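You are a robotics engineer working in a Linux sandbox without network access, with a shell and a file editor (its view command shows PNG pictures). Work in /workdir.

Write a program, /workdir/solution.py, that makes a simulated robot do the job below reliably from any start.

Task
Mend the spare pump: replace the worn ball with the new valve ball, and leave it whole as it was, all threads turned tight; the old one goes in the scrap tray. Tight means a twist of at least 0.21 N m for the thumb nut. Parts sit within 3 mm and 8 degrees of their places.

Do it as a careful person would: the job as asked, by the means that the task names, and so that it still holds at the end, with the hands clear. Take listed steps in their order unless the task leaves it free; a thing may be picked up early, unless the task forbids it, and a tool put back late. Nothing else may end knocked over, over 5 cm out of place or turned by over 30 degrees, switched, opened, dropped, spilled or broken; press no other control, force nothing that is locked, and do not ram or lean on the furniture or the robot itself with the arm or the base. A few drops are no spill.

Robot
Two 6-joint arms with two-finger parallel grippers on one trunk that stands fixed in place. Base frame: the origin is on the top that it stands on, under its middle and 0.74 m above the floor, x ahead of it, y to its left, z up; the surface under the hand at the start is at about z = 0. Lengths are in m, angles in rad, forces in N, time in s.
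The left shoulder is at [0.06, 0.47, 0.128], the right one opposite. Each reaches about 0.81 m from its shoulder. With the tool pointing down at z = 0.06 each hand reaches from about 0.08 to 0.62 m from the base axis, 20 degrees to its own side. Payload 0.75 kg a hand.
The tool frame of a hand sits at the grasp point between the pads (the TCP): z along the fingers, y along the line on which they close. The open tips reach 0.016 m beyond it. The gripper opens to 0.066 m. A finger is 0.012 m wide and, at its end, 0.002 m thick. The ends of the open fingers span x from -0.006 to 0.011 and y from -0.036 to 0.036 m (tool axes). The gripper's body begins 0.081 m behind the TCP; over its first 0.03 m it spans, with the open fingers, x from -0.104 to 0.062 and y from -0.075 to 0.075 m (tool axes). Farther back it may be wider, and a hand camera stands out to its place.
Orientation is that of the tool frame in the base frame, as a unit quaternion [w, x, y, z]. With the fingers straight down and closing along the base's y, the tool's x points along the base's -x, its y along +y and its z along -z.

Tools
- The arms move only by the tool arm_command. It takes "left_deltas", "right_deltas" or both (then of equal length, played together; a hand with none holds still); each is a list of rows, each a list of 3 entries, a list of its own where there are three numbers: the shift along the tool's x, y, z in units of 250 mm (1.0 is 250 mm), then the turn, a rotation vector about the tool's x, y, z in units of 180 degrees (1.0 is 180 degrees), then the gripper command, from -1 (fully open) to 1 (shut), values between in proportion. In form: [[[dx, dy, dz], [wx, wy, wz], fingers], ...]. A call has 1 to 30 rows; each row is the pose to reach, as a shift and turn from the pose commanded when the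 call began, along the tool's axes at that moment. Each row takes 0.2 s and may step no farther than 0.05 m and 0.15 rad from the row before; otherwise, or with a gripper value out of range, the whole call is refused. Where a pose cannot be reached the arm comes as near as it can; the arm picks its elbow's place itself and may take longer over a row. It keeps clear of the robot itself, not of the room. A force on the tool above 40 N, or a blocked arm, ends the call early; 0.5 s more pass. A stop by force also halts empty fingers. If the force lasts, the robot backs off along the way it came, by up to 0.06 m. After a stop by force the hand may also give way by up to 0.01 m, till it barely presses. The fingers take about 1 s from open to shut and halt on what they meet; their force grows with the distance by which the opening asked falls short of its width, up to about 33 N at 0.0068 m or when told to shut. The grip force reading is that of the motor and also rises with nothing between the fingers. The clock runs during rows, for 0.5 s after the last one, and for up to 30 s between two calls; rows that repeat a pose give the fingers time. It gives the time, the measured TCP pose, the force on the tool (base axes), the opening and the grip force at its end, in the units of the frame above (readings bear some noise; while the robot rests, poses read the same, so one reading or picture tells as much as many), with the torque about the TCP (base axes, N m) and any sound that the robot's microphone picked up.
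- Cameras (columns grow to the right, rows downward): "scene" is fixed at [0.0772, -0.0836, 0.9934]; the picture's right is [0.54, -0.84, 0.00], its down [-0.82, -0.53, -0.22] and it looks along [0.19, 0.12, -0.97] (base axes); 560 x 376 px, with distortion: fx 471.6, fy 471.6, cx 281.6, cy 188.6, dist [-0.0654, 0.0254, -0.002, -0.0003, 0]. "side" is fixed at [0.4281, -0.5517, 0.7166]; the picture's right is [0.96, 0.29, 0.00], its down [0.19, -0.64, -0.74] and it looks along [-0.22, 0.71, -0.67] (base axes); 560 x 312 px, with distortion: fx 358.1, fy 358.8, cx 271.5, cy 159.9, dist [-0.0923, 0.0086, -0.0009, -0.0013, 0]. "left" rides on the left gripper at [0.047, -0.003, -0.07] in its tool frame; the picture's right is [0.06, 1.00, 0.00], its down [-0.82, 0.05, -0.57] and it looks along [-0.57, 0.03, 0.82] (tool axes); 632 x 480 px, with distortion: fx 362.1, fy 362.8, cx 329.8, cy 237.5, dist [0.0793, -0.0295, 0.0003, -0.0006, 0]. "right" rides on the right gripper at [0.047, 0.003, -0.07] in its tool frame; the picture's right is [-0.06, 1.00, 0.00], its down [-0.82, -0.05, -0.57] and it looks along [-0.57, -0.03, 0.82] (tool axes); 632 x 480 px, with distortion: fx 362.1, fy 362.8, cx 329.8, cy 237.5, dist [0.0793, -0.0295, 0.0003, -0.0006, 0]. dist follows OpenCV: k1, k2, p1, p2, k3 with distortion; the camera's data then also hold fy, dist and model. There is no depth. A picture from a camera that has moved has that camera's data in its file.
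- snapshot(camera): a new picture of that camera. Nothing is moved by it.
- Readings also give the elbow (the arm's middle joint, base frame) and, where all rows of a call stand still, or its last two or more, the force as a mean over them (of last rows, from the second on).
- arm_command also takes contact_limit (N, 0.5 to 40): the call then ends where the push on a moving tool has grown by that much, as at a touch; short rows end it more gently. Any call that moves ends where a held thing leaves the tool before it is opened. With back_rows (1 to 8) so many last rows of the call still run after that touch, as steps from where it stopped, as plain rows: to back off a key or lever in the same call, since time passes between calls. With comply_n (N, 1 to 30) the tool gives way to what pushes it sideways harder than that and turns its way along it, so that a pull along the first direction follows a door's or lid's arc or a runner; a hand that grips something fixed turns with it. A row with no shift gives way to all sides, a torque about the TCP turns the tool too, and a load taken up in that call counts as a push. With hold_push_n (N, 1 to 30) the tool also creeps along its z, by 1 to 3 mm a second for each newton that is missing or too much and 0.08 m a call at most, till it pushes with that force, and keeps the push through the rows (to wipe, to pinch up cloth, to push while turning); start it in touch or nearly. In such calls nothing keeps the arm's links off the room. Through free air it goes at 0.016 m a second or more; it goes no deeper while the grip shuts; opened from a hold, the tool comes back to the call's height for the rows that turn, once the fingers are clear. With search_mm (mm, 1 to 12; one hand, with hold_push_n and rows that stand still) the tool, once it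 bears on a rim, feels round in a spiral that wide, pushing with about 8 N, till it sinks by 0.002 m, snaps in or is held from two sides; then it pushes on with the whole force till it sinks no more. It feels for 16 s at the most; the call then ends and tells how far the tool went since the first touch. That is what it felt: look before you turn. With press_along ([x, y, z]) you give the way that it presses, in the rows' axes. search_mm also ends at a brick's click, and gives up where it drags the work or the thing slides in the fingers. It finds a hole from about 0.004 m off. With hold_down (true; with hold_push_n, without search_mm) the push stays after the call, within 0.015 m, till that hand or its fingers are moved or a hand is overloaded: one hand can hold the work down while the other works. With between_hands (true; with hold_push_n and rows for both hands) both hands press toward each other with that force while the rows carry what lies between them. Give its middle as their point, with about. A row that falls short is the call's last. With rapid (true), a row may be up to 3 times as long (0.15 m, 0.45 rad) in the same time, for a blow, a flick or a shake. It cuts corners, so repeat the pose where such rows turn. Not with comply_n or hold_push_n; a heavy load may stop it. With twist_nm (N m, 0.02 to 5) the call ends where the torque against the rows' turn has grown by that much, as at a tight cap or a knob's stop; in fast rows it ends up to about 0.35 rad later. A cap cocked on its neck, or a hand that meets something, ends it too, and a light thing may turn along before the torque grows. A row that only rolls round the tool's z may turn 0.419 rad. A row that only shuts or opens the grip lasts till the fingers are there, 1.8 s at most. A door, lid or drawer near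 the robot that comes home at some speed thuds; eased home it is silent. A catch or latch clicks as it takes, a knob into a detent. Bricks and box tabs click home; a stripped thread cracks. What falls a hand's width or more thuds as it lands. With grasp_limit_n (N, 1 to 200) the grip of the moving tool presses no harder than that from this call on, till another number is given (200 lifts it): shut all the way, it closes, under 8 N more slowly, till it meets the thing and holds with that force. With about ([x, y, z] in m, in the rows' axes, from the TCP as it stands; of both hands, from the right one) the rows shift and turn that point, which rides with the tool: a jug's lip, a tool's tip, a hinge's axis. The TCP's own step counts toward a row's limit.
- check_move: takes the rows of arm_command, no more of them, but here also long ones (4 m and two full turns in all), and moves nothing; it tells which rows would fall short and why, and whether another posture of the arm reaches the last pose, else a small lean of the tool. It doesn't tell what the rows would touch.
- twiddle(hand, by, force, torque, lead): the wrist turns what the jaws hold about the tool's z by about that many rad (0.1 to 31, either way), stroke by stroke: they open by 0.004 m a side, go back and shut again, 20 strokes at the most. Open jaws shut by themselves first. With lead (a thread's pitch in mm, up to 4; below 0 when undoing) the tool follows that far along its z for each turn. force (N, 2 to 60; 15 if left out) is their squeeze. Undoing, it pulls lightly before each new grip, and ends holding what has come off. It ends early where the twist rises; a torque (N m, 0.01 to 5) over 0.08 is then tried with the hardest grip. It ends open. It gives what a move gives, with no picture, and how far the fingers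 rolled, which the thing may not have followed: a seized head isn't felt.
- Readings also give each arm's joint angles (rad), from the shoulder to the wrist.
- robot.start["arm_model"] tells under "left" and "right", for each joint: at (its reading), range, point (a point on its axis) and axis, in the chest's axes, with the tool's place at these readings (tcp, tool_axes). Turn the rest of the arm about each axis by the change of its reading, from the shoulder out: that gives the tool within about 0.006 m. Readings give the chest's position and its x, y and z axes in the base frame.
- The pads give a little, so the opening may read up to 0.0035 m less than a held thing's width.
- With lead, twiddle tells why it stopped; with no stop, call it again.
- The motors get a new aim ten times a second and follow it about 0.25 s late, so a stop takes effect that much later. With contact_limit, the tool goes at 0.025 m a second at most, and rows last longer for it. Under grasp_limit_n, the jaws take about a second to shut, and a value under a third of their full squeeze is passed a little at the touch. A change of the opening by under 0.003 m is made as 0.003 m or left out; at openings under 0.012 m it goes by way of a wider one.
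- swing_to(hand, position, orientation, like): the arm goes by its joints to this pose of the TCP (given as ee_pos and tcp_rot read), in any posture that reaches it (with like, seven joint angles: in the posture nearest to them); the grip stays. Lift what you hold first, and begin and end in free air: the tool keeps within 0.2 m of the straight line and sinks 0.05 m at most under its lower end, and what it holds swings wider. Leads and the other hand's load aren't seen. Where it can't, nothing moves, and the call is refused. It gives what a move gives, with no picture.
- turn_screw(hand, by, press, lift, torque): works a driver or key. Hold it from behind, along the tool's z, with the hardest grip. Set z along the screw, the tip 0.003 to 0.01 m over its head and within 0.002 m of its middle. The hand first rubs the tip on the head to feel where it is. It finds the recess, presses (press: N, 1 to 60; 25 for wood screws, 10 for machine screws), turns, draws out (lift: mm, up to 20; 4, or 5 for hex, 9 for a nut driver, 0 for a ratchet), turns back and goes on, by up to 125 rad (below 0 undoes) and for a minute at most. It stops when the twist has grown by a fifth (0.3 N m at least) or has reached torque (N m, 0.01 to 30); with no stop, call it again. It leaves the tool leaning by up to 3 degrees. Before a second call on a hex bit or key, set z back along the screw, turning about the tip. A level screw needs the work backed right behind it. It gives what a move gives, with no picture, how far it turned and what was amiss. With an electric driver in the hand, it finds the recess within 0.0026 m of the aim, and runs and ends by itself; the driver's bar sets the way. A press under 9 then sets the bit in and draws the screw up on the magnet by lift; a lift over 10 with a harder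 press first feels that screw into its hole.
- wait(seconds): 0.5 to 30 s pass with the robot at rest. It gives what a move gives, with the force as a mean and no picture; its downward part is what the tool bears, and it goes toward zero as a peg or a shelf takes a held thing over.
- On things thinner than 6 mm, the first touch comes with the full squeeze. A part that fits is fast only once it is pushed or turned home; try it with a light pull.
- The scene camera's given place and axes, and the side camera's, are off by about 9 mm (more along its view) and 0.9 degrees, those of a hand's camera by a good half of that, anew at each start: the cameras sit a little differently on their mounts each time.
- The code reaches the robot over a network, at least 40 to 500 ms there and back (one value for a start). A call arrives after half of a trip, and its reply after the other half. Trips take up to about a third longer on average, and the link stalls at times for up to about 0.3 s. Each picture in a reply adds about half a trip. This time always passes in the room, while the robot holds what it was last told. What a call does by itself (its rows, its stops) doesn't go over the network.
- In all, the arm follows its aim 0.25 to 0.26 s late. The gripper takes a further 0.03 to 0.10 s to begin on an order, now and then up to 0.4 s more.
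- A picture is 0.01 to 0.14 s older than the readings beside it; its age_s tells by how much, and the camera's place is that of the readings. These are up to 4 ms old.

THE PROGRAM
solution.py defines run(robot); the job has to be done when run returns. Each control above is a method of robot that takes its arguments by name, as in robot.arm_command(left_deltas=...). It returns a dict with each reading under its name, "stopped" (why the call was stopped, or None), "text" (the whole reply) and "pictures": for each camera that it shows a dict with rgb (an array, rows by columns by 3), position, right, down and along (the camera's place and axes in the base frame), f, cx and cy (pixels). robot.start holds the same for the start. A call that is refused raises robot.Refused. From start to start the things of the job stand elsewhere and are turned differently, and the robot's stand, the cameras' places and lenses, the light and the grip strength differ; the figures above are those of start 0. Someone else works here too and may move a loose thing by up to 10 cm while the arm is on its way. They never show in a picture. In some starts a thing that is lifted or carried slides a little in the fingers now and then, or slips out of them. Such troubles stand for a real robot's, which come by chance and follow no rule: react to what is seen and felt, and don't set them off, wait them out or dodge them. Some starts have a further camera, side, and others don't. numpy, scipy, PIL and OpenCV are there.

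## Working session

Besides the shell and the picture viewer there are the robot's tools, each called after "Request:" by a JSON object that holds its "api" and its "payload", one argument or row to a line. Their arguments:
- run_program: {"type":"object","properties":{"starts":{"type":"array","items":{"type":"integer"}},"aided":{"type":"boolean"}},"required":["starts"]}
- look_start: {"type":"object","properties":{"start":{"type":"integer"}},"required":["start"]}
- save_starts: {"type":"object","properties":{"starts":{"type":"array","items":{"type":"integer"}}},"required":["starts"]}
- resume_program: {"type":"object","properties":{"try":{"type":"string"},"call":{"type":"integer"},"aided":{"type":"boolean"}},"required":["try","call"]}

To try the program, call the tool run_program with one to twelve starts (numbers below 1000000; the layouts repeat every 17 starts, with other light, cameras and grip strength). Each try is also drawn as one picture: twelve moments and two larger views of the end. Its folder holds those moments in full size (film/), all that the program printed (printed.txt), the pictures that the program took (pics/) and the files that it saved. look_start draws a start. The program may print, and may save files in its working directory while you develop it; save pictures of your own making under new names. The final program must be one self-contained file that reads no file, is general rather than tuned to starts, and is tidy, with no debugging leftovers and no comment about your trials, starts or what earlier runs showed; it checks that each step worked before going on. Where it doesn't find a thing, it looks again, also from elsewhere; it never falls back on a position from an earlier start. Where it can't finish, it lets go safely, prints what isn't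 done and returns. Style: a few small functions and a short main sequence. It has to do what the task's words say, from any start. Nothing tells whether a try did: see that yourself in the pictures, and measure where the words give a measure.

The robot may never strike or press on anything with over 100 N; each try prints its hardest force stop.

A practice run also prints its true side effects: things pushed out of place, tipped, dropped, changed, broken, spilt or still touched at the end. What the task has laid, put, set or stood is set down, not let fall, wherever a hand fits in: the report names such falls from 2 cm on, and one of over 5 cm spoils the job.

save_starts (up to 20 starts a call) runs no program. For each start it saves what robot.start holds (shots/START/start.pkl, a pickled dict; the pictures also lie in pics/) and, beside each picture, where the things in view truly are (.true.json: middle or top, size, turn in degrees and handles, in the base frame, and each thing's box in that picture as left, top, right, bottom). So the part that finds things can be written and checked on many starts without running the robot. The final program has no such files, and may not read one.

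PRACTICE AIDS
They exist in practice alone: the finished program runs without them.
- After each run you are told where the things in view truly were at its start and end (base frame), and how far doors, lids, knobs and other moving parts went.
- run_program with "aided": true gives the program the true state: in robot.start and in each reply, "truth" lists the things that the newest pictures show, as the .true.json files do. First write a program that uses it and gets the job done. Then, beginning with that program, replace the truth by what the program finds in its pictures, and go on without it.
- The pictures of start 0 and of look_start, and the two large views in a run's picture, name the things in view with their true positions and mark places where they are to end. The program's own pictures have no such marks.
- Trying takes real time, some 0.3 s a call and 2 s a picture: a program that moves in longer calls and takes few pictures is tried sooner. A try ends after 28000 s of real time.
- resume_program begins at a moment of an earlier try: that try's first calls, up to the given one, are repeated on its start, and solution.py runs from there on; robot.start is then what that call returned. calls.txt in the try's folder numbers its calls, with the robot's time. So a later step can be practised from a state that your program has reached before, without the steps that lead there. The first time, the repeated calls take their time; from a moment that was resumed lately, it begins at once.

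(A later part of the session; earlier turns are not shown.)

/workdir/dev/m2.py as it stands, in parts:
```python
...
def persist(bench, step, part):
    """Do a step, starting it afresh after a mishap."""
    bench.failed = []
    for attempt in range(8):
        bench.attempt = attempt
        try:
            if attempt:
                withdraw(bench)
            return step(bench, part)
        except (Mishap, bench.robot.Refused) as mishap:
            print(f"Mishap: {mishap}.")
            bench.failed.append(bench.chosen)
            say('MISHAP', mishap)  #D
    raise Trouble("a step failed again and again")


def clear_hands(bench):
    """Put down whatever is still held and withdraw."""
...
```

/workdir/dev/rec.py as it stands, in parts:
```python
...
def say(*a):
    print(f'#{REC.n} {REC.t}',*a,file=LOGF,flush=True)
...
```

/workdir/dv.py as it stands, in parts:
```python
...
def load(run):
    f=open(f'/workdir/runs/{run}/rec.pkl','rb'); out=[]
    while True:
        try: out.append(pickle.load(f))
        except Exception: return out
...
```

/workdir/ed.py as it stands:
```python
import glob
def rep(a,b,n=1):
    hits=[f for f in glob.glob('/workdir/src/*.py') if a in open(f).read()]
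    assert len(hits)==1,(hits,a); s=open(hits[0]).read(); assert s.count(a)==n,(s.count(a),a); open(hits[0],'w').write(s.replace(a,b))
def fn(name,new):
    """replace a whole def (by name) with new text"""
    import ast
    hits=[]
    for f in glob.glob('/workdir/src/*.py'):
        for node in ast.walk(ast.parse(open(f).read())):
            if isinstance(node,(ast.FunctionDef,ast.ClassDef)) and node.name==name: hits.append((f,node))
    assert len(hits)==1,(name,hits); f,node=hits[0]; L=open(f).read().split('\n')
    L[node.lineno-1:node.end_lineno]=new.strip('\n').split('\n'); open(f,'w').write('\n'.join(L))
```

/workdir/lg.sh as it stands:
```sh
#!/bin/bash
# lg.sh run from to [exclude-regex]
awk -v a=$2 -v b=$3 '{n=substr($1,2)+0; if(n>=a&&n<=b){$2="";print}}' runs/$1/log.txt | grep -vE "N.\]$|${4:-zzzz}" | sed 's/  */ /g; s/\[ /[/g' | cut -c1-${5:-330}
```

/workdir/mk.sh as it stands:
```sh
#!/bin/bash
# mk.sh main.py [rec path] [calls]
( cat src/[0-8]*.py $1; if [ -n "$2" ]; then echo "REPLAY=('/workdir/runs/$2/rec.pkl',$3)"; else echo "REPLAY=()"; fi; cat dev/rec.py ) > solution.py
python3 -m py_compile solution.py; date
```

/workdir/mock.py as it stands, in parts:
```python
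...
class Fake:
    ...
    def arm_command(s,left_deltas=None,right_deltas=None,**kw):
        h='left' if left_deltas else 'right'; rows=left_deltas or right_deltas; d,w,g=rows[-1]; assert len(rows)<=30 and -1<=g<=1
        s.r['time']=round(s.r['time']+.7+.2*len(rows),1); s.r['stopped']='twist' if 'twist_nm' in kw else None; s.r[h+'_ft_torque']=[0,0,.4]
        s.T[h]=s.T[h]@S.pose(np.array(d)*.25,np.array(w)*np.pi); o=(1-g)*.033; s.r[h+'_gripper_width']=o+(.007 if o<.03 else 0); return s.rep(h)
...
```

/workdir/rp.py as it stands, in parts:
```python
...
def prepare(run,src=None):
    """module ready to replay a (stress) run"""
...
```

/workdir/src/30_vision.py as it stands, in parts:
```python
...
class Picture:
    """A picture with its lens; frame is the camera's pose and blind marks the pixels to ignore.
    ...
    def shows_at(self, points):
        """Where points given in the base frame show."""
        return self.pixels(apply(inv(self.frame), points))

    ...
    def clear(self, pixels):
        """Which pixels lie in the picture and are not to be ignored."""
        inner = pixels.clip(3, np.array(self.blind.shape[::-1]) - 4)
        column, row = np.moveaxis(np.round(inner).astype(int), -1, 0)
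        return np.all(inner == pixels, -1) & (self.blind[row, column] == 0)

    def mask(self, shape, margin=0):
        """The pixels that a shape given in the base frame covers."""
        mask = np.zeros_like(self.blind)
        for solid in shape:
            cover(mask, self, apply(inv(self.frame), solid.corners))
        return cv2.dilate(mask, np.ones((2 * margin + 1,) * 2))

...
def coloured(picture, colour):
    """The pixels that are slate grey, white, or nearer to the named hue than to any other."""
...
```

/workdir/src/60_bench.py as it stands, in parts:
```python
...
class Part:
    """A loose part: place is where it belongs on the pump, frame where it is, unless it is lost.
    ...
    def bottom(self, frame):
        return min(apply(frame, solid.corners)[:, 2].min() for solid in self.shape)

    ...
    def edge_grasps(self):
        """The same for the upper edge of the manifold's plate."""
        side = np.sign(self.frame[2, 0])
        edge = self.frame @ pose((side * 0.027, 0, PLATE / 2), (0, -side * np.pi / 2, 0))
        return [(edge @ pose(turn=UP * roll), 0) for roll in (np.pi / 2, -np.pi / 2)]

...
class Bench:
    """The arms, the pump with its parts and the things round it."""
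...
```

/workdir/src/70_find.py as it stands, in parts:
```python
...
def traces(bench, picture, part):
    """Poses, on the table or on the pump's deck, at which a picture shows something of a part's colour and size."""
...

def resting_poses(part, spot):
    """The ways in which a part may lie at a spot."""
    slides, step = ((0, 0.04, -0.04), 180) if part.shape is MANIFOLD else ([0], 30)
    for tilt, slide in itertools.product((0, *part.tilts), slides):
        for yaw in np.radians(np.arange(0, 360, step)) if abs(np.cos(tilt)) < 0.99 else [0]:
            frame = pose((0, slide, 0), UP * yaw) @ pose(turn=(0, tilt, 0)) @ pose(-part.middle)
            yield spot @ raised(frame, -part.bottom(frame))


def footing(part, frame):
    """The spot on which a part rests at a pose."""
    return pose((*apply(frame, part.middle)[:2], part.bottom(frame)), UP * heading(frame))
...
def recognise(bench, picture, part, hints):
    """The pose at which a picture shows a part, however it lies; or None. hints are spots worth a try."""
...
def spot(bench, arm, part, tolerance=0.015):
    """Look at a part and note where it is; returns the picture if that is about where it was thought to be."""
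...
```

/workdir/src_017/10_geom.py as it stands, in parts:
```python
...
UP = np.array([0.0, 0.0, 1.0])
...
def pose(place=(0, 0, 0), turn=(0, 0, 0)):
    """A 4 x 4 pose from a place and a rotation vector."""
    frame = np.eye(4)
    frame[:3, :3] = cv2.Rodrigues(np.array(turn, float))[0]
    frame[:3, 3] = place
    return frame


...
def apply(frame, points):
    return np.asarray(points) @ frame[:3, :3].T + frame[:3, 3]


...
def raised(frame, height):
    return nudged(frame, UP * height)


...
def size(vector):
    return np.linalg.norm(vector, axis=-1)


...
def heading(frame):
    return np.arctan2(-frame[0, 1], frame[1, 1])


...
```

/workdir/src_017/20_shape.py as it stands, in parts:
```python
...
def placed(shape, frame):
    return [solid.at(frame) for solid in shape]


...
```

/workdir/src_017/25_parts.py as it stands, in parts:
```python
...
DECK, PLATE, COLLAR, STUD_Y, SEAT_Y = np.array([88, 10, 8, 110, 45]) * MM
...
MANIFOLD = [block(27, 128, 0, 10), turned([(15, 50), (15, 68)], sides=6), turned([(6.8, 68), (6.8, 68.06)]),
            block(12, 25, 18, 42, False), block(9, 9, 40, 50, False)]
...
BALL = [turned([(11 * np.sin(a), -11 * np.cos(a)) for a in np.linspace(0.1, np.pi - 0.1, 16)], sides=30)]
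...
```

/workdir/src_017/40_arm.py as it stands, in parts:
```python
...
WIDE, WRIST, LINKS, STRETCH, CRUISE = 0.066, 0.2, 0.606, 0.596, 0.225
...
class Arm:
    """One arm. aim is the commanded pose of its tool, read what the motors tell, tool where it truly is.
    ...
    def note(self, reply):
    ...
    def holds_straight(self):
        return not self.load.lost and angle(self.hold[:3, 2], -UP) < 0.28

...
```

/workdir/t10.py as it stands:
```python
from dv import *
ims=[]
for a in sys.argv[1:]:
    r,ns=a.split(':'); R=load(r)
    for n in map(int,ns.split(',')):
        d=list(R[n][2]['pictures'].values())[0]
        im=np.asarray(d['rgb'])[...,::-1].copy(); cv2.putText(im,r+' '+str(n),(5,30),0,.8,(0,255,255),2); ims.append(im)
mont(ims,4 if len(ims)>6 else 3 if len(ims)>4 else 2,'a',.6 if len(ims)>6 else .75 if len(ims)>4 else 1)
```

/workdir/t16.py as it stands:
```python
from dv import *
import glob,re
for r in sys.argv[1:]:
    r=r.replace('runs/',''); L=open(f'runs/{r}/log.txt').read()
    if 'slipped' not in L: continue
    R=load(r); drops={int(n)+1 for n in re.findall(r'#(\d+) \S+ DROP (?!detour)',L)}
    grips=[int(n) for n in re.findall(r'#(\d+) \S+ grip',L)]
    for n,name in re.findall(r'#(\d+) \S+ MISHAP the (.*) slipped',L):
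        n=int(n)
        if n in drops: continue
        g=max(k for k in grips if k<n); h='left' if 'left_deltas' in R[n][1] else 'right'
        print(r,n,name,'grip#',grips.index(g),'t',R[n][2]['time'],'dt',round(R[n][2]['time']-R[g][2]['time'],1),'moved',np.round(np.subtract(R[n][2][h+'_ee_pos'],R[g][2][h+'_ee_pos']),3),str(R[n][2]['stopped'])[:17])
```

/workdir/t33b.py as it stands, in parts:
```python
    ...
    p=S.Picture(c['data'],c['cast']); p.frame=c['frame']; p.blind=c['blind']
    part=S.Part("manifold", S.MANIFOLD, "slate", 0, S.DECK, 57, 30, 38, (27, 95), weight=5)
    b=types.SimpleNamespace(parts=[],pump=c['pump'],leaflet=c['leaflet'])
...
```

```bash
cd /workdir && python3 - <<'E'
from ed import *
fn('resting_poses','''def resting_poses(part, spot):
    """The ways in which a part may lie at a spot; the long manifold is taken to point about as it did."""
    if part.shape is MANIFOLD:
        slides, yaws = (0, 0.04, -0.04), [np.pi * (spot[:3, 1] @ part.frame[:3, 1] < 0)]
    else:
        slides, yaws = [0], np.radians(np.arange(0, 360, 30))
    for tilt, slide in itertools.product((0, *part.tilts), slides):
        for yaw in yaws if abs(np.cos(tilt)) < 0.99 else yaws[:1]:
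            frame = pose((0, slide, 0), UP * yaw) @ pose(turn=(0, tilt, 0)) @ pose(-part.middle)
            yield spot @ raised(frame, -part.bottom(frame))
''')
rep("38, (27, 95), weight=5)","38, (27, -27, 95, -95), weight=5)")
rep("side * 0.027, 0, PLATE","side * 0.024, 0, PLATE")
E
cat > dev/drop2.py <<'E'

DROP = dict(rng=np.random.default_rng(), left=None, n=0)
_send, _carry = Arm.send, carry
def carry(bench, arm, frame, height):
    DROP['left'] = None
    if arm.load is bench.manifold and arm.holds_straight() and DROP['n'] < 5 and arm.load.frame[2, 3] < .04:
        DROP['left'] = int(DROP['rng'].integers(4, 11)); DROP['n'] += 1
    return _carry(bench, arm, frame, height)
def send(self, changes, **options):
    if self.load and DROP['left'] is not None and not options:
        if DROP['left'] < len(changes):
            j = max(0, DROP['left']); DROP['left'] = None
            ch = (list(changes) + [changes[-1]] * 3)[:j + 3]
            rows = [[list(c[:3] / 0.25), list(c[3:] / np.pi), 1 - 2 * (self.opening if k < j - 1 else self.load.width + .005) / WIDE] for k, c in enumerate(ch)]
            self.note(self.robot.arm_command(**{self.side + "_deltas": rows}))
            say('DROP', self.load.name, (self.aim @ pose(ch[j][:3]) @ self.hold)[:3, 3].round(3))
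            self.aim = self.aim @ pose(ch[-1][:3], ch[-1][3:])
            return _send(self, [np.zeros(6)])
        DROP['left'] -= len(changes)
    _send(self, changes, **options)
Arm.send = send
def run(robot):
    bench = Bench(robot)
    try:
        for step in [(find, bench.new_ball), *((take_off, nut) for nut in bench.nuts), (take_off, bench.manifold), *((put_on, p) for p in (*bench.cages, bench.manifold))]:
            persist(bench, *step)
        print('done')
    except Trouble as t: print(t)
    clear_hands(bench)
E
cat dev/m1.py dev/drop2.py | sed 's/^            print(f"Mishap: {mishap}.")/            pass/' > dev/m2.py; ./mk.sh dev/m2.py; python3 t16.py 2>/dev/null | tail -32 | cut -c1-170
```

```text
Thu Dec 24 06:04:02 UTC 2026
```

Request:
{"api": "run_program", "payload": {
  "starts": [156,157,158,159,161,162,166,168],
  "aided": true
}}

```text
start 156: the program ran to its end; ended at 317 s after 225 calls; force stops 0; side effects: pump manifold is still touched; picture: runs/024_start156/film.png
truly, at the start (base frame, m): valve ball middle [0.195, -0.158, 0.011], turned -2.0 degrees; manifold middle [0.285, -0.04, 0.122], turned -90.0 degrees; thumb nut middle [0.285, 0.07, 0.11], turned -90.0 degrees; thumb nut middle [0.285, -0.15, 0.11], turned -90.0 degrees; pump scrap top [0.32, 0.238, 0.004], turned -71.0 degrees; ball rest middle [0.365, -0.29, 0.006], turned -90.0 degrees; scrap tray middle [0.32, 0.238, 0.015], turned -71.0 degrees; leaflet middle [0.603, -0.008, 0.133], turned -86.0 degrees
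truly, at the end (base frame, m): valve ball middle [0.285, 0.005, 0.108], turned -90.0 degrees; ball cage middle [0.285, 0.005, 0.111], turned -90.0 degrees; valve ball middle [0.19, -0.084, 0.011], turned -77.0 degrees; ball cage middle [0.285, -0.085, 0.111], turned -90.0 degrees; manifold middle [0.279, -0.386, 0.239], turned 179.0 degrees; thumb nut middle [0.177, 0.203, 0.012], turned -97.0 degrees; thumb nut middle [0.259, -0.277, 0.012], turned -169.0 degrees; worn ball middle [0.285, -0.085, 0.108], turned -90.0 degrees; pump scrap top [0.32, 0.238, 0.004], turned -71.0 degrees; ball rest middle [0.365, -0.29, 0.006], turned -90.0 degrees; scrap tray middle [0.32, 0.238, 0.015], turned -71.0 degrees; sealed spares carton middle [0.645, -0.405, 0.015], turned -94.0 degrees; sealed lacquer tin middle [0.655, 0.49, 0.039], turned -45.0 degrees
a step failed again and again
wall 432 cpu 34 06:12:10

start 157: the program ran to its end; ended at 483 s after 332 calls; force stops 0; side effects: pump manifold was dropped, not set down; picture: runs/024_start157/film.png
truly, at the start (base frame, m): valve ball middle [0.393, 0.041, 0.011], turned 95.0 degrees; manifold middle [0.235, 0.01, 0.122], turned -90.0 degrees; thumb nut middle [0.235, 0.12, 0.11], turned -90.0 degrees; thumb nut middle [0.235, -0.1, 0.11], turned -90.0 degrees; pump scrap top [0.293, 0.223, 0.004], turned -62.0 degrees; scrap tray middle [0.293, 0.223, 0.015], turned -62.0 degrees; ball rest middle [0.315, -0.24, 0.006], turned -90.0 degrees; leaflet middle [0.536, 0.063, 0.133], turned -90.0 degrees
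truly, at the end (base frame, m): valve ball middle [0.393, 0.041, 0.011], turned 95.0 degrees; manifold middle [0.234, 0.011, 0.122], turned -90.0 degrees; thumb nut middle [0.31, 0.392, 0.012], turned -57.0 degrees; thumb nut middle [0.201, -0.236, 0.012], turned -162.0 degrees; pump scrap top [0.293, 0.223, 0.004], turned -62.0 degrees; ball rest middle [0.315, -0.24, 0.006], turned -90.0 degrees; scrap tray middle [0.293, 0.223, 0.015], turned -62.0 degrees; sealed spares carton middle [0.595, 0.375, 0.015], turned -84.0 degrees; sealed spares carton middle [0.595, -0.355, 0.015], turned -94.0 degrees; sealed lacquer tin middle [0.605, 0.54, 0.039], turned -45.0 degrees; painted swatch middle [0.615, -0.51, 0.009], turned -120.0 degrees
done
wall 651 cpu 65 06:15:52

start 158: the program ran to its end; ended at 668 s after 352 calls; force stops 0; side effects: none; picture: runs/024_start158/film.png
truly, at the start (base frame, m): valve ball middle [0.137, -0.198, 0.011], turned -30.0 degrees; manifold middle [0.185, 0.06, 0.122], turned -90.0 degrees; thumb nut middle [0.185, 0.17, 0.11], turned -90.0 degrees; thumb nut middle [0.185, -0.05, 0.11], turned -90.0 degrees; pump scrap top [0.313, 0.113, 0.004], turned 19.0 degrees; scrap tray middle [0.313, 0.113, 0.015], turned 19.0 degrees; ball rest middle [0.265, -0.19, 0.006], turned -90.0 degrees; leaflet middle [0.517, 0.08, 0.133], turned -94.0 degrees
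truly, at the end (base frame, m): valve ball middle [0.185, 0.105, 0.108], turned -90.0 degrees; ball cage middle [0.185, 0.105, 0.111], turned -90.0 degrees; valve seat middle [0.185, 0.015, 0.092], turned -90.0 degrees; valve ball middle [0.137, -0.198, 0.011], turned -30.0 degrees; ball cage middle [0.185, 0.015, 0.111], turned -90.0 degrees; manifold middle [0.286, 0.27, 0.05], turned -86.0 degrees; thumb nut middle [0.245, 0.282, 0.012], turned 25.0 degrees; thumb nut middle [0.33, -0.051, 0.012], turned -78.0 degrees; worn ball middle [0.185, 0.015, 0.108], turned -90.0 degrees; pump scrap top [0.313, 0.113, 0.004], turned 19.0 degrees; ball rest middle [0.265, -0.19, 0.006], turned -90.0 degrees; sealed spares carton middle [0.545, 0.425, 0.015], turned -84.0 degrees; sealed spares carton middle [0.545, -0.305, 0.015], turned -94.0 degrees; painted swatch middle [0.565, -0.46, 0.009], turned -120.0 degrees; sealed lacquer tin middle [0.555, 0.59, 0.039], turned -45.0 degrees; scrap tray middle [0.313, 0.113, 0.015], turned 19.0 degrees
the manifold is nowhere to be seen
wall 922 cpu 148 06:19:57

start 159: the program ran to its end; ended at 790 s after 334 calls; force stops 0; side effects: none; picture: runs/024_start159/film.png
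truly, at the start (base frame, m): valve ball middle [0.38, -0.078, 0.011], turned -170.0 degrees; manifold middle [0.235, 0.01, 0.122], turned -90.0 degrees; thumb nut middle [0.235, 0.12, 0.11], turned -90.0 degrees; thumb nut middle [0.235, -0.1, 0.11], turned -90.0 degrees; pump scrap top [0.324, 0.236, 0.004], turned 66.0 degrees; scrap tray middle [0.324, 0.236, 0.015], turned 66.0 degrees; ball rest middle [0.315, -0.24, 0.006], turned -90.0 degrees; leaflet middle [0.53, 0.008, 0.133], turned -94.0 degrees
truly, at the end (base frame, m): valve seat middle [0.235, 0.055, 0.092], turned -90.0 degrees; valve ball middle [0.235, 0.055, 0.108], turned -90.0 degrees; ball cage middle [0.235, 0.055, 0.111], turned -90.0 degrees; valve seat middle [0.235, -0.035, 0.092], turned -90.0 degrees; valve ball middle [0.38, -0.078, 0.011], turned -170.0 degrees; ball cage middle [0.236, -0.035, 0.111], turned -88.0 degrees; manifold middle [0.068, 0.08, 0.024], turned -72.0 degrees; thumb nut middle [0.197, 0.231, 0.012], turned 145.0 degrees; thumb nut middle [0.203, -0.237, 0.012], turned -158.0 degrees; worn ball middle [0.235, -0.035, 0.108], turned -90.0 degrees; pump scrap top [0.324, 0.236, 0.004], turned 66.0 degrees; scrap tray middle [0.324, 0.236, 0.015], turned 66.0 degrees; ball rest middle [0.315, -0.24, 0.006], turned -90.0 degrees; sealed spares carton middle [0.595, 0.375, 0.015], turned -84.0 degrees; sealed lacquer tin middle [0.605, 0.54, 0.039], turned -45.0 degrees; sealed spares carton middle [0.595, -0.355, 0.015], turned -94.0 degrees
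a step failed again and again
wall 1004 cpu 143 06:21:17

start 161: the program ran to its end; ended at 670 s after 370 calls; force stops 0; side effects: pump manifold was dropped, not set down; picture: runs/024_start161/film.png
truly, at the start (base frame, m): valve ball middle [0.36, 0.009, 0.011], turned -64.0 degrees; manifold middle [0.235, 0.01, 0.122], turned -90.0 degrees; thumb nut middle [0.235, 0.12, 0.11], turned -90.0 degrees; thumb nut middle [0.235, -0.1, 0.11], turned -90.0 degrees; pump scrap top [0.271, 0.222, 0.004], turned 19.0 degrees; scrap tray middle [0.271, 0.222, 0.015], turned 19.0 degrees; leaflet middle [0.541, -0.01, 0.133], turned -79.0 degrees; ball rest middle [0.315, -0.24, 0.006], turned -90.0 degrees
truly, at the end (base frame, m): valve seat middle [0.235, 0.055, 0.092], turned -90.0 degrees; valve ball middle [0.235, 0.055, 0.108], turned -90.0 degrees; ball cage middle [0.235, 0.055, 0.111], turned -90.0 degrees; valve seat middle [0.235, -0.035, 0.092], turned -90.0 degrees; valve ball middle [0.36, 0.009, 0.011], turned -64.0 degrees; ball cage middle [0.235, -0.035, 0.111], turned -90.0 degrees; manifold middle [0.234, 0.009, 0.122], turned -90.0 degrees; thumb nut middle [0.301, 0.371, 0.012], turned -63.0 degrees; thumb nut middle [0.213, -0.232, 0.012], turned -164.0 degrees; worn ball middle [0.235, -0.035, 0.108], turned -90.0 degrees; pump scrap top [0.271, 0.222, 0.004], turned 19.0 degrees; ball rest middle [0.315, -0.24, 0.006], turned -90.0 degrees; scrap tray middle [0.271, 0.222, 0.015], turned 19.0 degrees; sealed spares carton middle [0.595, -0.355, 0.015], turned -94.0 degrees; sealed spares carton middle [0.595, 0.375, 0.015], turned -84.0 degrees; sealed lacquer tin middle [0.605, 0.54, 0.039], turned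 -45.0 degrees
done
wall 870 cpu 89 06:19:28

start 162: the program ran to its end; ended at 751 s after 361 calls; force stops 0; side effects: none; picture: runs/024_start162/film.png
truly, at the start (base frame, m): valve ball middle [0.326, -0.143, 0.011], turned -38.0 degrees; manifold middle [0.185, 0.06, 0.122], turned -90.0 degrees; thumb nut middle [0.185, 0.17, 0.11], turned -90.0 degrees; thumb nut middle [0.185, -0.05, 0.11], turned -90.0 degrees; pump scrap top [0.325, 0.073, 0.004], turned -65.0 degrees; leaflet middle [0.515, 0.089, 0.133], turned -89.0 degrees; ball rest middle [0.265, -0.19, 0.006], turned -90.0 degrees; scrap tray middle [0.325, 0.073, 0.015], turned -65.0 degrees; sealed spares carton middle [0.545, 0.425, 0.015], turned -84.0 degrees; sealed spares carton middle [0.545, -0.305, 0.015], turned -94.0 degrees
truly, at the end (base frame, m): valve ball middle [0.185, 0.105, 0.108], turned -90.0 degrees; ball cage middle [0.185, 0.104, 0.111], turned -89.0 degrees; valve seat middle [0.185, 0.015, 0.092], turned -90.0 degrees; valve ball middle [0.326, -0.143, 0.011], turned -38.0 degrees; ball cage middle [0.185, 0.014, 0.111], turned -90.0 degrees; manifold middle [0.268, 0.23, 0.024], turned -112.0 degrees; thumb nut middle [0.238, 0.274, 0.012], turned -47.0 degrees; thumb nut middle [0.156, -0.181, 0.012], turned -166.0 degrees; worn ball middle [0.185, 0.015, 0.108], turned -90.0 degrees; pump scrap top [0.328, 0.069, 0.004], turned -66.0 degrees; ball rest middle [0.265, -0.19, 0.006], turned -90.0 degrees; sealed spares carton middle [0.545, 0.425, 0.015], turned -84.0 degrees; sealed spares carton middle [0.545, -0.305, 0.015], turned -94.0 degrees; painted swatch middle [0.565, -0.46, 0.009], turned -120.0 degrees; sealed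 lacquer tin middle [0.555, 0.59, 0.039], turned -45.0 degrees; sealed lacquer tin middle [0.555, -0.69, 0.039], turned -113.0 degrees
the manifold is nowhere to be seen
wall 941 cpu 125 06:20:16

start 166: the program ran to its end; ended at 522 s after 299 calls; force stops 0; side effects: pump manifold is still touched; pump manifold was dropped, not set down; picture: runs/024_start166/film.png
truly, at the start (base frame, m): valve ball middle [0.09, -0.025, 0.011], turned 23.0 degrees; manifold middle [0.235, 0.06, 0.122], turned -90.0 degrees; thumb nut middle [0.235, 0.17, 0.11], turned -90.0 degrees; thumb nut middle [0.235, -0.05, 0.11], turned -90.0 degrees; pump scrap top [0.304, 0.279, 0.004], turned 7.0 degrees; scrap tray middle [0.304, 0.279, 0.015], turned 7.0 degrees; ball rest middle [0.315, -0.19, 0.006], turned -90.0 degrees; leaflet middle [0.503, 0.088, 0.133], turned -85.0 degrees; sealed spares carton middle [0.595, 0.425, 0.015], turned -84.0 degrees
truly, at the end (base frame, m): valve seat middle [0.235, 0.105, 0.092], turned -90.0 degrees; valve ball middle [0.235, 0.105, 0.108], turned -90.0 degrees; ball cage middle [0.235, 0.105, 0.111], turned -90.0 degrees; valve seat middle [0.235, 0.015, 0.092], turned -90.0 degrees; valve ball middle [0.109, -0.049, 0.011], turned 54.0 degrees; ball cage middle [0.235, 0.015, 0.111], turned -90.0 degrees; manifold middle [0.284, 0.395, 0.239], turned -1.0 degrees; thumb nut middle [0.316, 0.407, 0.012], turned -59.0 degrees; thumb nut middle [0.223, -0.169, 0.012], turned 110.0 degrees; worn ball middle [0.235, 0.015, 0.108], turned -90.0 degrees; pump scrap top [0.304, 0.279, 0.004], turned 7.0 degrees; scrap tray middle [0.304, 0.279, 0.015], turned 7.0 degrees; ball rest middle [0.315,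 -0.19, 0.006], turned -90.0 degrees; sealed spares carton middle [0.595, 0.425, 0.015], turned -84.0 degrees; sealed spares carton middle [0.595, -0.305, 0.015], turned -94.0 degrees; sealed lacquer tin middle [0.605, 0.59, 0.039], turned -45.0 degrees
the left arm was stopped: out of reach
wall 706 cpu 70 06:16:46

start 168: the program ran to its end; ended at 740 s after 383 calls; force stops 0; side effects: none; picture: runs/024_start168/film.png
truly, at the start (base frame, m): valve ball middle [0.274, 0.118, 0.011], turned 132.0 degrees; manifold middle [0.135, 0.01, 0.122], turned -90.0 degrees; thumb nut middle [0.135, 0.12, 0.11], turned -90.0 degrees; thumb nut middle [0.135, -0.1, 0.11], turned -90.0 degrees; pump scrap top [0.084, 0.193, 0.004], turned -158.0 degrees; sealed spares carton middle [0.495, -0.355, 0.015], turned -94.0 degrees; sealed spares carton middle [0.495, 0.375, 0.015], turned -84.0 degrees; painted swatch middle [0.515, -0.51, 0.009], turned -120.0 degrees; leaflet middle [0.412, -0.002, 0.133], turned -80.0 degrees; ball rest middle [0.215, -0.24, 0.006], turned -90.0 degrees; scrap tray middle [0.084, 0.193, 0.015], turned -158.0 degrees; sealed lacquer tin middle [0.505, 0.54, 0.039], turned -45.0 degrees; sealed lacquer tin middle [0.505, -0.74, 0.039], turned -113.0 degrees
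truly, at the end (base frame, m): valve ball middle [0.135, 0.055, 0.108], turned -82.0 degrees; ball cage middle [0.135, 0.056, 0.111], turned -90.0 degrees; valve ball middle [0.274, 0.118, 0.011], turned 132.0 degrees; ball cage middle [0.135, -0.034, 0.111], turned -88.0 degrees; manifold middle [0.257, 0.274, 0.051], turned -149.0 degrees; thumb nut middle [0.218, 0.222, 0.013], turned -31.0 degrees; thumb nut middle [0.135, -0.225, 0.012], turned -162.0 degrees; worn ball middle [0.135, -0.035, 0.108], turned -80.0 degrees; pump scrap top [0.084, 0.193, 0.004], turned -158.0 degrees; ball rest middle [0.215, -0.24, 0.006], turned -90.0 degrees; sealed spares carton middle [0.495, -0.355, 0.015], turned -94.0 degrees; sealed spares carton middle [0.495, 0.375, 0.015], turned -84.0 degrees; sealed lacquer tin middle [0.505, 0.54, 0.039], turned -45.0 degrees; painted swatch middle [0.515, -0.51, 0.009], turned -120.0 degrees; scrap tray middle [0.084, 0.193, 0.015], turned -158.0 degrees
the manifold is nowhere to be seen
wall 1024 cpu 178 06:21:39
```

```bash
cd /workdir && for r in 156 157 158 159 161 162 166 168; do echo == $r drops $(grep -c "DROP manifold" runs/024_start$r/log.txt); grep -E "DROP man|MISHAP|found|spot manifold NOT|plan manifold" runs/024_start$r/log.txt | grep -v "slipped out"| awk '{$2="";print}' | sed 's/  */ /g; s/\[ /[/g; s/ manifold//' | awk '/DROP/{f=1} f' | python3 -c "
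import sys,re
out=[];last=None;k=0
for l in sys.stdin:
    n,t=l.strip().split(' ',1)
    if 'true' in t: t='found tilt '+t.split()[-1]
    if t.startswith('DROP'): t='DROP'
    if t.startswith('plan'):
        if float(t.split()[2])<12 and abs(float(t.split('[')[1].split()[0]))<5 and abs(float(t.split('[')[1].split()[1]))<5: continue
    if t==last: k+=1; out[-1]=re.sub(r' x\d+$','',out[-1])+f' x{k}'
    else: out.append(n+' '+t[:50]); k=1
    last=t
print('; '.join(out[-22:]))"; done
```

```text
== 156 drops 1
#195 DROP; #200 found NOT SEEN x3; #206 found tilt 96; #206 plan right 4.4 [3. -5. 48.]; #217 MISHAP no hand reaches the place for the x7
== 157 drops 5
#203 DROP; #208 found tilt 0; #220 DROP; #226 found tilt 0; #237 plan left 18.2 [0. -0. 69.]; #238 DROP; #243 found tilt 0; #255 plan left 18.3 [-0. 2. -112.]; #256 DROP; #262 found tilt 0; #274 plan left 30.0 [0. -0. 69.]; #275 DROP; #280 found tilt 0; #293 plan left 28.3 [1. 1. -111.]; #328 plan left 27.1 [-0. 0. -111.]
== 158 drops 3
#242 spot NOT SEEN; #244 found tilt 7; #246 spot NOT SEEN; #248 found NOT SEEN; #250 found tilt 7; #252 spot NOT SEEN; #255 found tilt 7; #258 spot NOT SEEN; #260 found NOT SEEN; #262 found tilt 7; #264 spot NOT SEEN; #267 found tilt 7; #270 spot NOT SEEN; #272 found tilt 7; #274 spot NOT SEEN; #278 found NOT SEEN x2; #284 found tilt 7; #287 spot NOT SEEN; #290 found NOT SEEN x3; #299 found tilt 7; #301 spot NOT SEEN; #304 found NOT SEEN x17
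== 159 drops 3
#200 DROP; #206 found tilt 0; #218 DROP; #223 found tilt 0; #234 plan left 17.6 [1. 1. -111.]; #235 DROP; #241 found NOT SEEN x10; #265 found tilt 96; #265 MISHAP there is no room for a hand round the; #270 found NOT SEEN x4; #282 found tilt 96; #282 MISHAP there is no room for a hand round the; #287 found NOT SEEN x4; #299 found tilt 96; #299 MISHAP there is no room for a hand round the; #304 found NOT SEEN x4; #316 found tilt 96; #316 MISHAP there is no room for a hand round the; #321 found NOT SEEN x4; #333 found tilt 96; #333 MISHAP there is no room for a hand round the
== 161 drops 5
#200 DROP; #205 found tilt 0; #217 DROP; #223 found tilt 0; #234 plan right 20.0 [-0. -0. -69.]; #235 DROP; #240 found tilt 0; #251 plan right 19.5 [0. -0. 110.]; #252 DROP; #258 found NOT SEEN x4; #267 found tilt 96; #278 plan right 4.2 [26. 45. 51.]; #310 plan right 31.3 [-0. -0. -70.]; #311 DROP; #316 found tilt 4; #329 plan right 39.1 [-4. -0. -70.]; #365 plan right 31.6 [-0. 0. 110.]
== 162 drops 5
#197 DROP; #202 found tilt 0; #213 plan left 17.4 [-0. 0. 74.]; #214 DROP; #219 found tilt 0; #230 plan left 28.6 [0. 0. 74.]; #231 DROP; #236 found tilt 0; #247 plan left 40.1 [0. 0. 74.]; #248 DROP; #253 found tilt 0; #264 plan left 51.8 [0. -0. 74.]; #265 DROP; #270 found NOT SEEN x33
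== 166 drops 4
#195 DROP; #201 found tilt 0; #212 plan left 17.9 [-0. 2. -114.]; #213 DROP; #219 found NOT SEEN; #221 found tilt 0; #233 plan left 29.5 [-0. 2. -113.]; #234 DROP; #240 found NOT SEEN; #242 found tilt 0; #258 DROP; #263 found NOT SEEN; #265 found tilt 96; #265 plan left 13.6 [-2. -6. -24.]; #275 plan left 52.9 [-37. -37. 145.]; #277 MISHAP the left arm was stopped: out of reach; #281 plan left 65.3 [-37. -36. 144.]; #283 MISHAP the left arm was stopped: out of reach; #287 plan left 77.2 [-37. -36. 144.]; #289 MISHAP the left arm was stopped: out of reach; #293 plan left 89.1 [-37. -36. 144.] x2
== 168 drops 3
#283 DROP; #288 found tilt 8; #288 plan left 12.5 [-0. -0. -16.]; #290 spot NOT SEEN; #292 found tilt 8; #292 plan left 12.9 [-0. -0. -16.]; #294 spot NOT SEEN; #297 found tilt 8; #297 plan left 13.5 [-0. -0. -16.]; #300 spot NOT SEEN; #302 found NOT SEEN; #304 found tilt 8; #306 spot NOT SEEN; #308 found NOT SEEN; #310 found tilt 8; #313 spot NOT SEEN; #316 found tilt 8; #316 plan left 12.0 [-0. -0. -16.]; #319 spot NOT SEEN; #321 found tilt 8; #323 spot NOT SEEN; #325 found NOT SEEN x24
```

```bash
cd /workdir && for r in 157 161 166 162 158; do echo == $r $(grep -E "DROP man" runs/024_start$r/log.txt | cut -d' ' -f5- ); done; ./lg.sh 024_start157 318 332 "fit|err" 130; ./lg.sh 024_start166 276 278 "fit|err" 420; OMP_NUM_THREADS=1 python3 t10.py 024_start162:270,272,274 024_start158:244,246 024_start159:241
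```

```text
== 157 [0.114 0.182 0.153] [0.11 0.185 0.186] [0.132 0.164 0.185] [0.147 0.165 0.186] [0.182 0.108 0.186]
== 161 [ 0.11 -0.175 0.152] [ 0.128 -0.149 0.186] [ 0.108 -0.182 0.186] [ 0.211 -0.021 0.187] [ 0.29 -0.297 0.187]
== 166 [0.107 0.179 0.187] [0.158 0.129 0.188] [0.208 0.083 0.187] [0.233 0.06 0.187]
== 162 [0.307 0.285 0.188] [0.311 0.283 0.188] [0.33 0.319 0.156] [0.336 0.316 0.155] [0.237 0.151 0.188]
== 158 [0.325 0.352 0.186] [0.327 0.347 0.153] [0.249 0.189 0.186]
#318 lower -0.7,-0.1,-18.5 0.3,0.1,0.0 l z164.1 lag -0,-2,-22 f 3,-6,-0 tq 0.01 w 29.2
#319 lower -0.8,0.4,-18.5 0.4,0.1,0.0 l z164.1 lag 0,-2,-19 f 2,-4,-1 tq 0.02 w 29.2
#320 lower -0.7,-0.4,-14.0 0.1,0.1,0.0 l z159.6 lag 1,-2,-21 f 3,-6,-1 tq 0.0 w 29.2
#321 lower 0.1,-0.9,-10.8 0.0,0.1,0.0 l z156.4 lag 0,-1,-21 f 3,-5,-1 tq -0.01 w 29.2
#322 lower 0.2,-0.6,-10.1 0.1,0.2,0.0 l z155.7 lag 0,-0,-19 f 3,-5,0 tq 0.01 w 29.2
#323 lower 0.5,-0.5,-9.1 0.1,0.2,0.2 l z154.7 lag -0,0,-17 f 1,-4,-2 tq -0.04 w 29.2
#324 lower 0.5,-0.5,-9.0 0.1,0.2,0.2 l z154.6 lag -1,1,-14 f 3,-4,2 tq 0.0 w 29.2
#325 lower 0.2,0.3,-8.3 0.3,0.2,0.2 l z153.9 lag -1,0,-12 f 1,-3,6 tq 0.04 w 29.2
#327 open l z154.0 lag -1,1,-14 f -1,1,-2 tq 0.0 w 43.2
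#328 plan manifold left 27.1 [-0. 0. -111.]
#330 spot manifold [-0.3 0. 87.9] tilt [0.3 -0. ] yaw 0.2 true [-1. 1. 122.] 0
#277 arm_command ['left hand out of reach, approached as far as the arm can: row 11 (row 11: joint 6 at its end (1 is at the shoulder); short by 0.003 m and 0.052 rad)']
#277 MISHAP the left arm was stopped: out of reach
#277 DROP detour 0.019240968760254485Traceback (most recent call last):
  File "/workdir/t10.py", line 6, in <module>
    d=list(R[n][2]['pictures'].values())[0]
      ~~~~~~~~~~~~~~~~~~~~~~~~~~~~~~~~~~^^^
IndexError: list index out of range
```

```bash
cd /workdir && n=$(grep "found manifold NOT" runs/024_start162/log.txt | head -4 | cut -d' ' -f1 | tr -d '#' | paste -sd,); OMP_NUM_THREADS=1 python3 t10.py 024_start162:$n 024_start158:244,246
```

```text
(no output)
```

View /workdir/view/a.jpg

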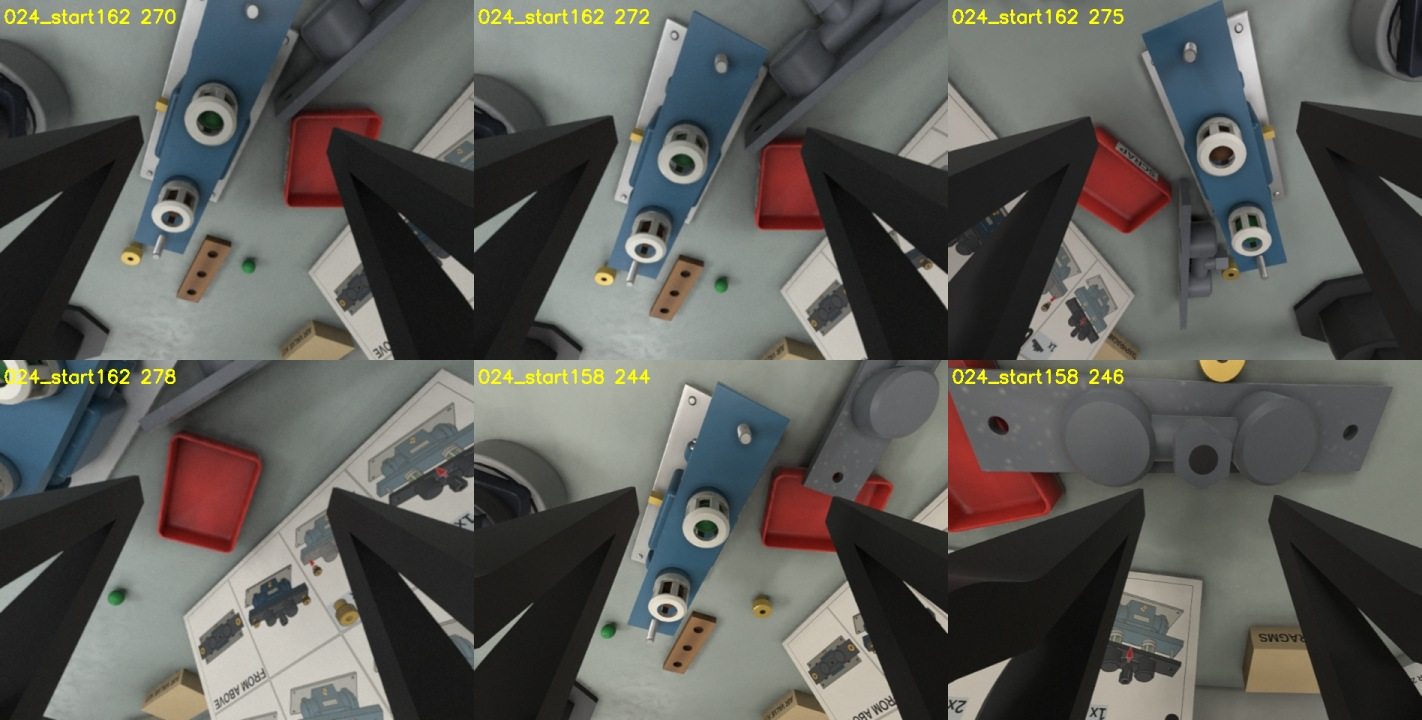

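```bash
cd /workdir && cat > t32.py <<'E'
import sys,pickle,multiprocessing as mp
from rp import *
def one(a):
    run,lo,hi=a; out={}
    S=prepare(run); rec=S.recognise
    def r2(bench,picture,part,hints):
        if S.REC.n>=lo:
            out[run,S.REC.n]=dict(n=S.REC.n,data=list(S.REC.old[S.REC.n][2]['pictures'].values())[0],cast=picture.cast,frame=picture.frame,blind=picture.blind,hints=list(hints),pump=bench.pump,leaflet=bench.leaflet,truth=S.REC.truth,last=part.frame)
        if S.REC.n>=hi: raise Halt
        return None if '162' in run and S.REC.n>=lo else rec(bench,picture,part,hints)
    S.recognise=r2
    with contextlib.redirect_stdout(io.StringIO()), contextlib.suppress(Halt): S.run(None)
    return out
out=pickle.load(open('cache_side.pkl','rb'))
with mp.Pool(2) as P:
    for o in P.map(one,[('024_start162',270,330),('024_start158',244,246),('024_start159',241,265),('024_start161',258,267),('024_start156',200,206),('024_start168',288,290)],1): out.update(o)
pickle.dump(out,open('cache_side.pkl','wb')); print(len(out))
E
OMP_NUM_THREADS=1 python3 t32.py
cat > t33.py <<'E'
import pickle,numpy as np,cv2,types,sys,multiprocessing as mp
from dv import *
import dv
dv.say=lambda *a:None
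C=pickle.load(open('cache_side.pkl','rb'))
def one(k):
    c=C[k]; p=Picture(c['data'],c['cast']); p.frame=c['frame']; p.blind=c['blind']
    part=Part("manifold", MANIFOLD, "slate", 0, DECK, 57, 30, 38, (27,-27, 95,-95), weight=5); part.frame=c.get('last',part.frame)
    T=[t for t in c['truth'] if t['name']=='manifold']
    if not T or not p.clear(p.shows_at(np.array([T[0]['centre']])))[0]: return
    t=T[0]; b=types.SimpleNamespace(parts=[],pump=c['pump'],leaflet=c['leaflet'])
    fits=[]; dv.DEBUG=lambda p,sh,f,s,i: fits.append((s,f))
    f=recognise(b,p,part,c['hints']); fits=sorted([e for e in fits if size(apply(p.frame@e[1],part.middle)-t['centre'])<.03],key=lambda e:-e[0])
    tr=list(traces(b,p,part))[:1]; m=p.mask(placed(MANIFOLD,p.frame@fits[0][1]))>p.blind if fits else p.mask(placed(BALL,pose(t['centre'])))>0
    g=p.rgb.mean(2)
    print(k[0][-3:],k[1],'-' if f is None else 'OK' if size(apply(f,part.middle)-t['centre'])<.03 else 'FP','d',size(p.frame[:3,3]-t['centre']).round(2),[round(float(e[0]),2) for e in fits[:1]],[((x[:2,3]-t['centre'][:2]).round(2).tolist(),round((np.degrees(heading(x))-t['yaw'])%180-90)) for x in tr],'hints',len(c['hints'])-3,np.median(p.hue[m],0).round(3),coloured(p,'slate')[m].mean().round(2),(np.median(g[m])/np.median(g)).round(2),flush=True)
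with mp.Pool(2) as P: P.map(one,[k for k in C if len(sys.argv)<2 or k[0][:3]==sys.argv[1]],1)
E
OMP_NUM_THREADS=1 python3 t33.py 024
```

```text
56
162 272 - d 0.29 [] [] hints 0 [ 0.01  -0.098] 0.98 0.9
162 275 - d 0.42 [] [] hints 0 [ 0.006 -0.099] 1.0 0.82
162 286 - d 0.3 [] [] hints 0 [ 0.007 -0.094] 0.74 0.64
162 283 - d 0.4 [] [] hints 0 [ 0.007 -0.094] 0.55 0.83
162 294 - d 0.28 [] [] hints 0 [ 0.014 -0.095] 0.98 0.88
162 301 - d 0.52 [] [] hints 0 [ 0.008 -0.09 ] 0.98 0.75
162 309 - d 0.55 [] [] hints 0 [ 0.008 -0.09 ] 0.92 0.74
162 318 - d 0.32 [0.53] [([-0.0, -0.07], 6)] hints 0 [ 0.007 -0.091] 0.83 0.74
158 246 - d 0.17 [0.43] [([0.0, 0.0], 2)] hints -2 [ 0.013 -0.091] 0.93 1.04
159 247 - d 0.3 [] [] hints 0 [ 0.009 -0.091] 0.99 0.98
159 256 - d 0.34 [] [] hints 0 [ 0.007 -0.089] 0.91 0.76
159 260 - d 0.3 [] [] hints 0 [ 0.01  -0.093] 0.99 0.81
159 265 OK d 0.39 [0.81] [([-0.03, 0.07], 6)] hints 0 [ 0.001 -0.082] 0.82 0.71
161 267 OK d 0.29 [0.82] [([0.02, -0.05], -2)] hints 0 [ 0.01  -0.086] 0.87 0.95
156 206 OK d 0.26 [0.88] [([0.04, -0.03], 1)] hints 0 [ 0.013 -0.083] 0.95 0.88
168 288 OK d 0.27 [0.8] [([0.0, 0.0], -1)] hints 1 [-0.024 -0.092] 0.95 0.77
168 290 - d 0.17 [0.46] [([-0.0, -0.0], 1)] hints -2 [-0.018 -0.083] 0.93 1.01
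```

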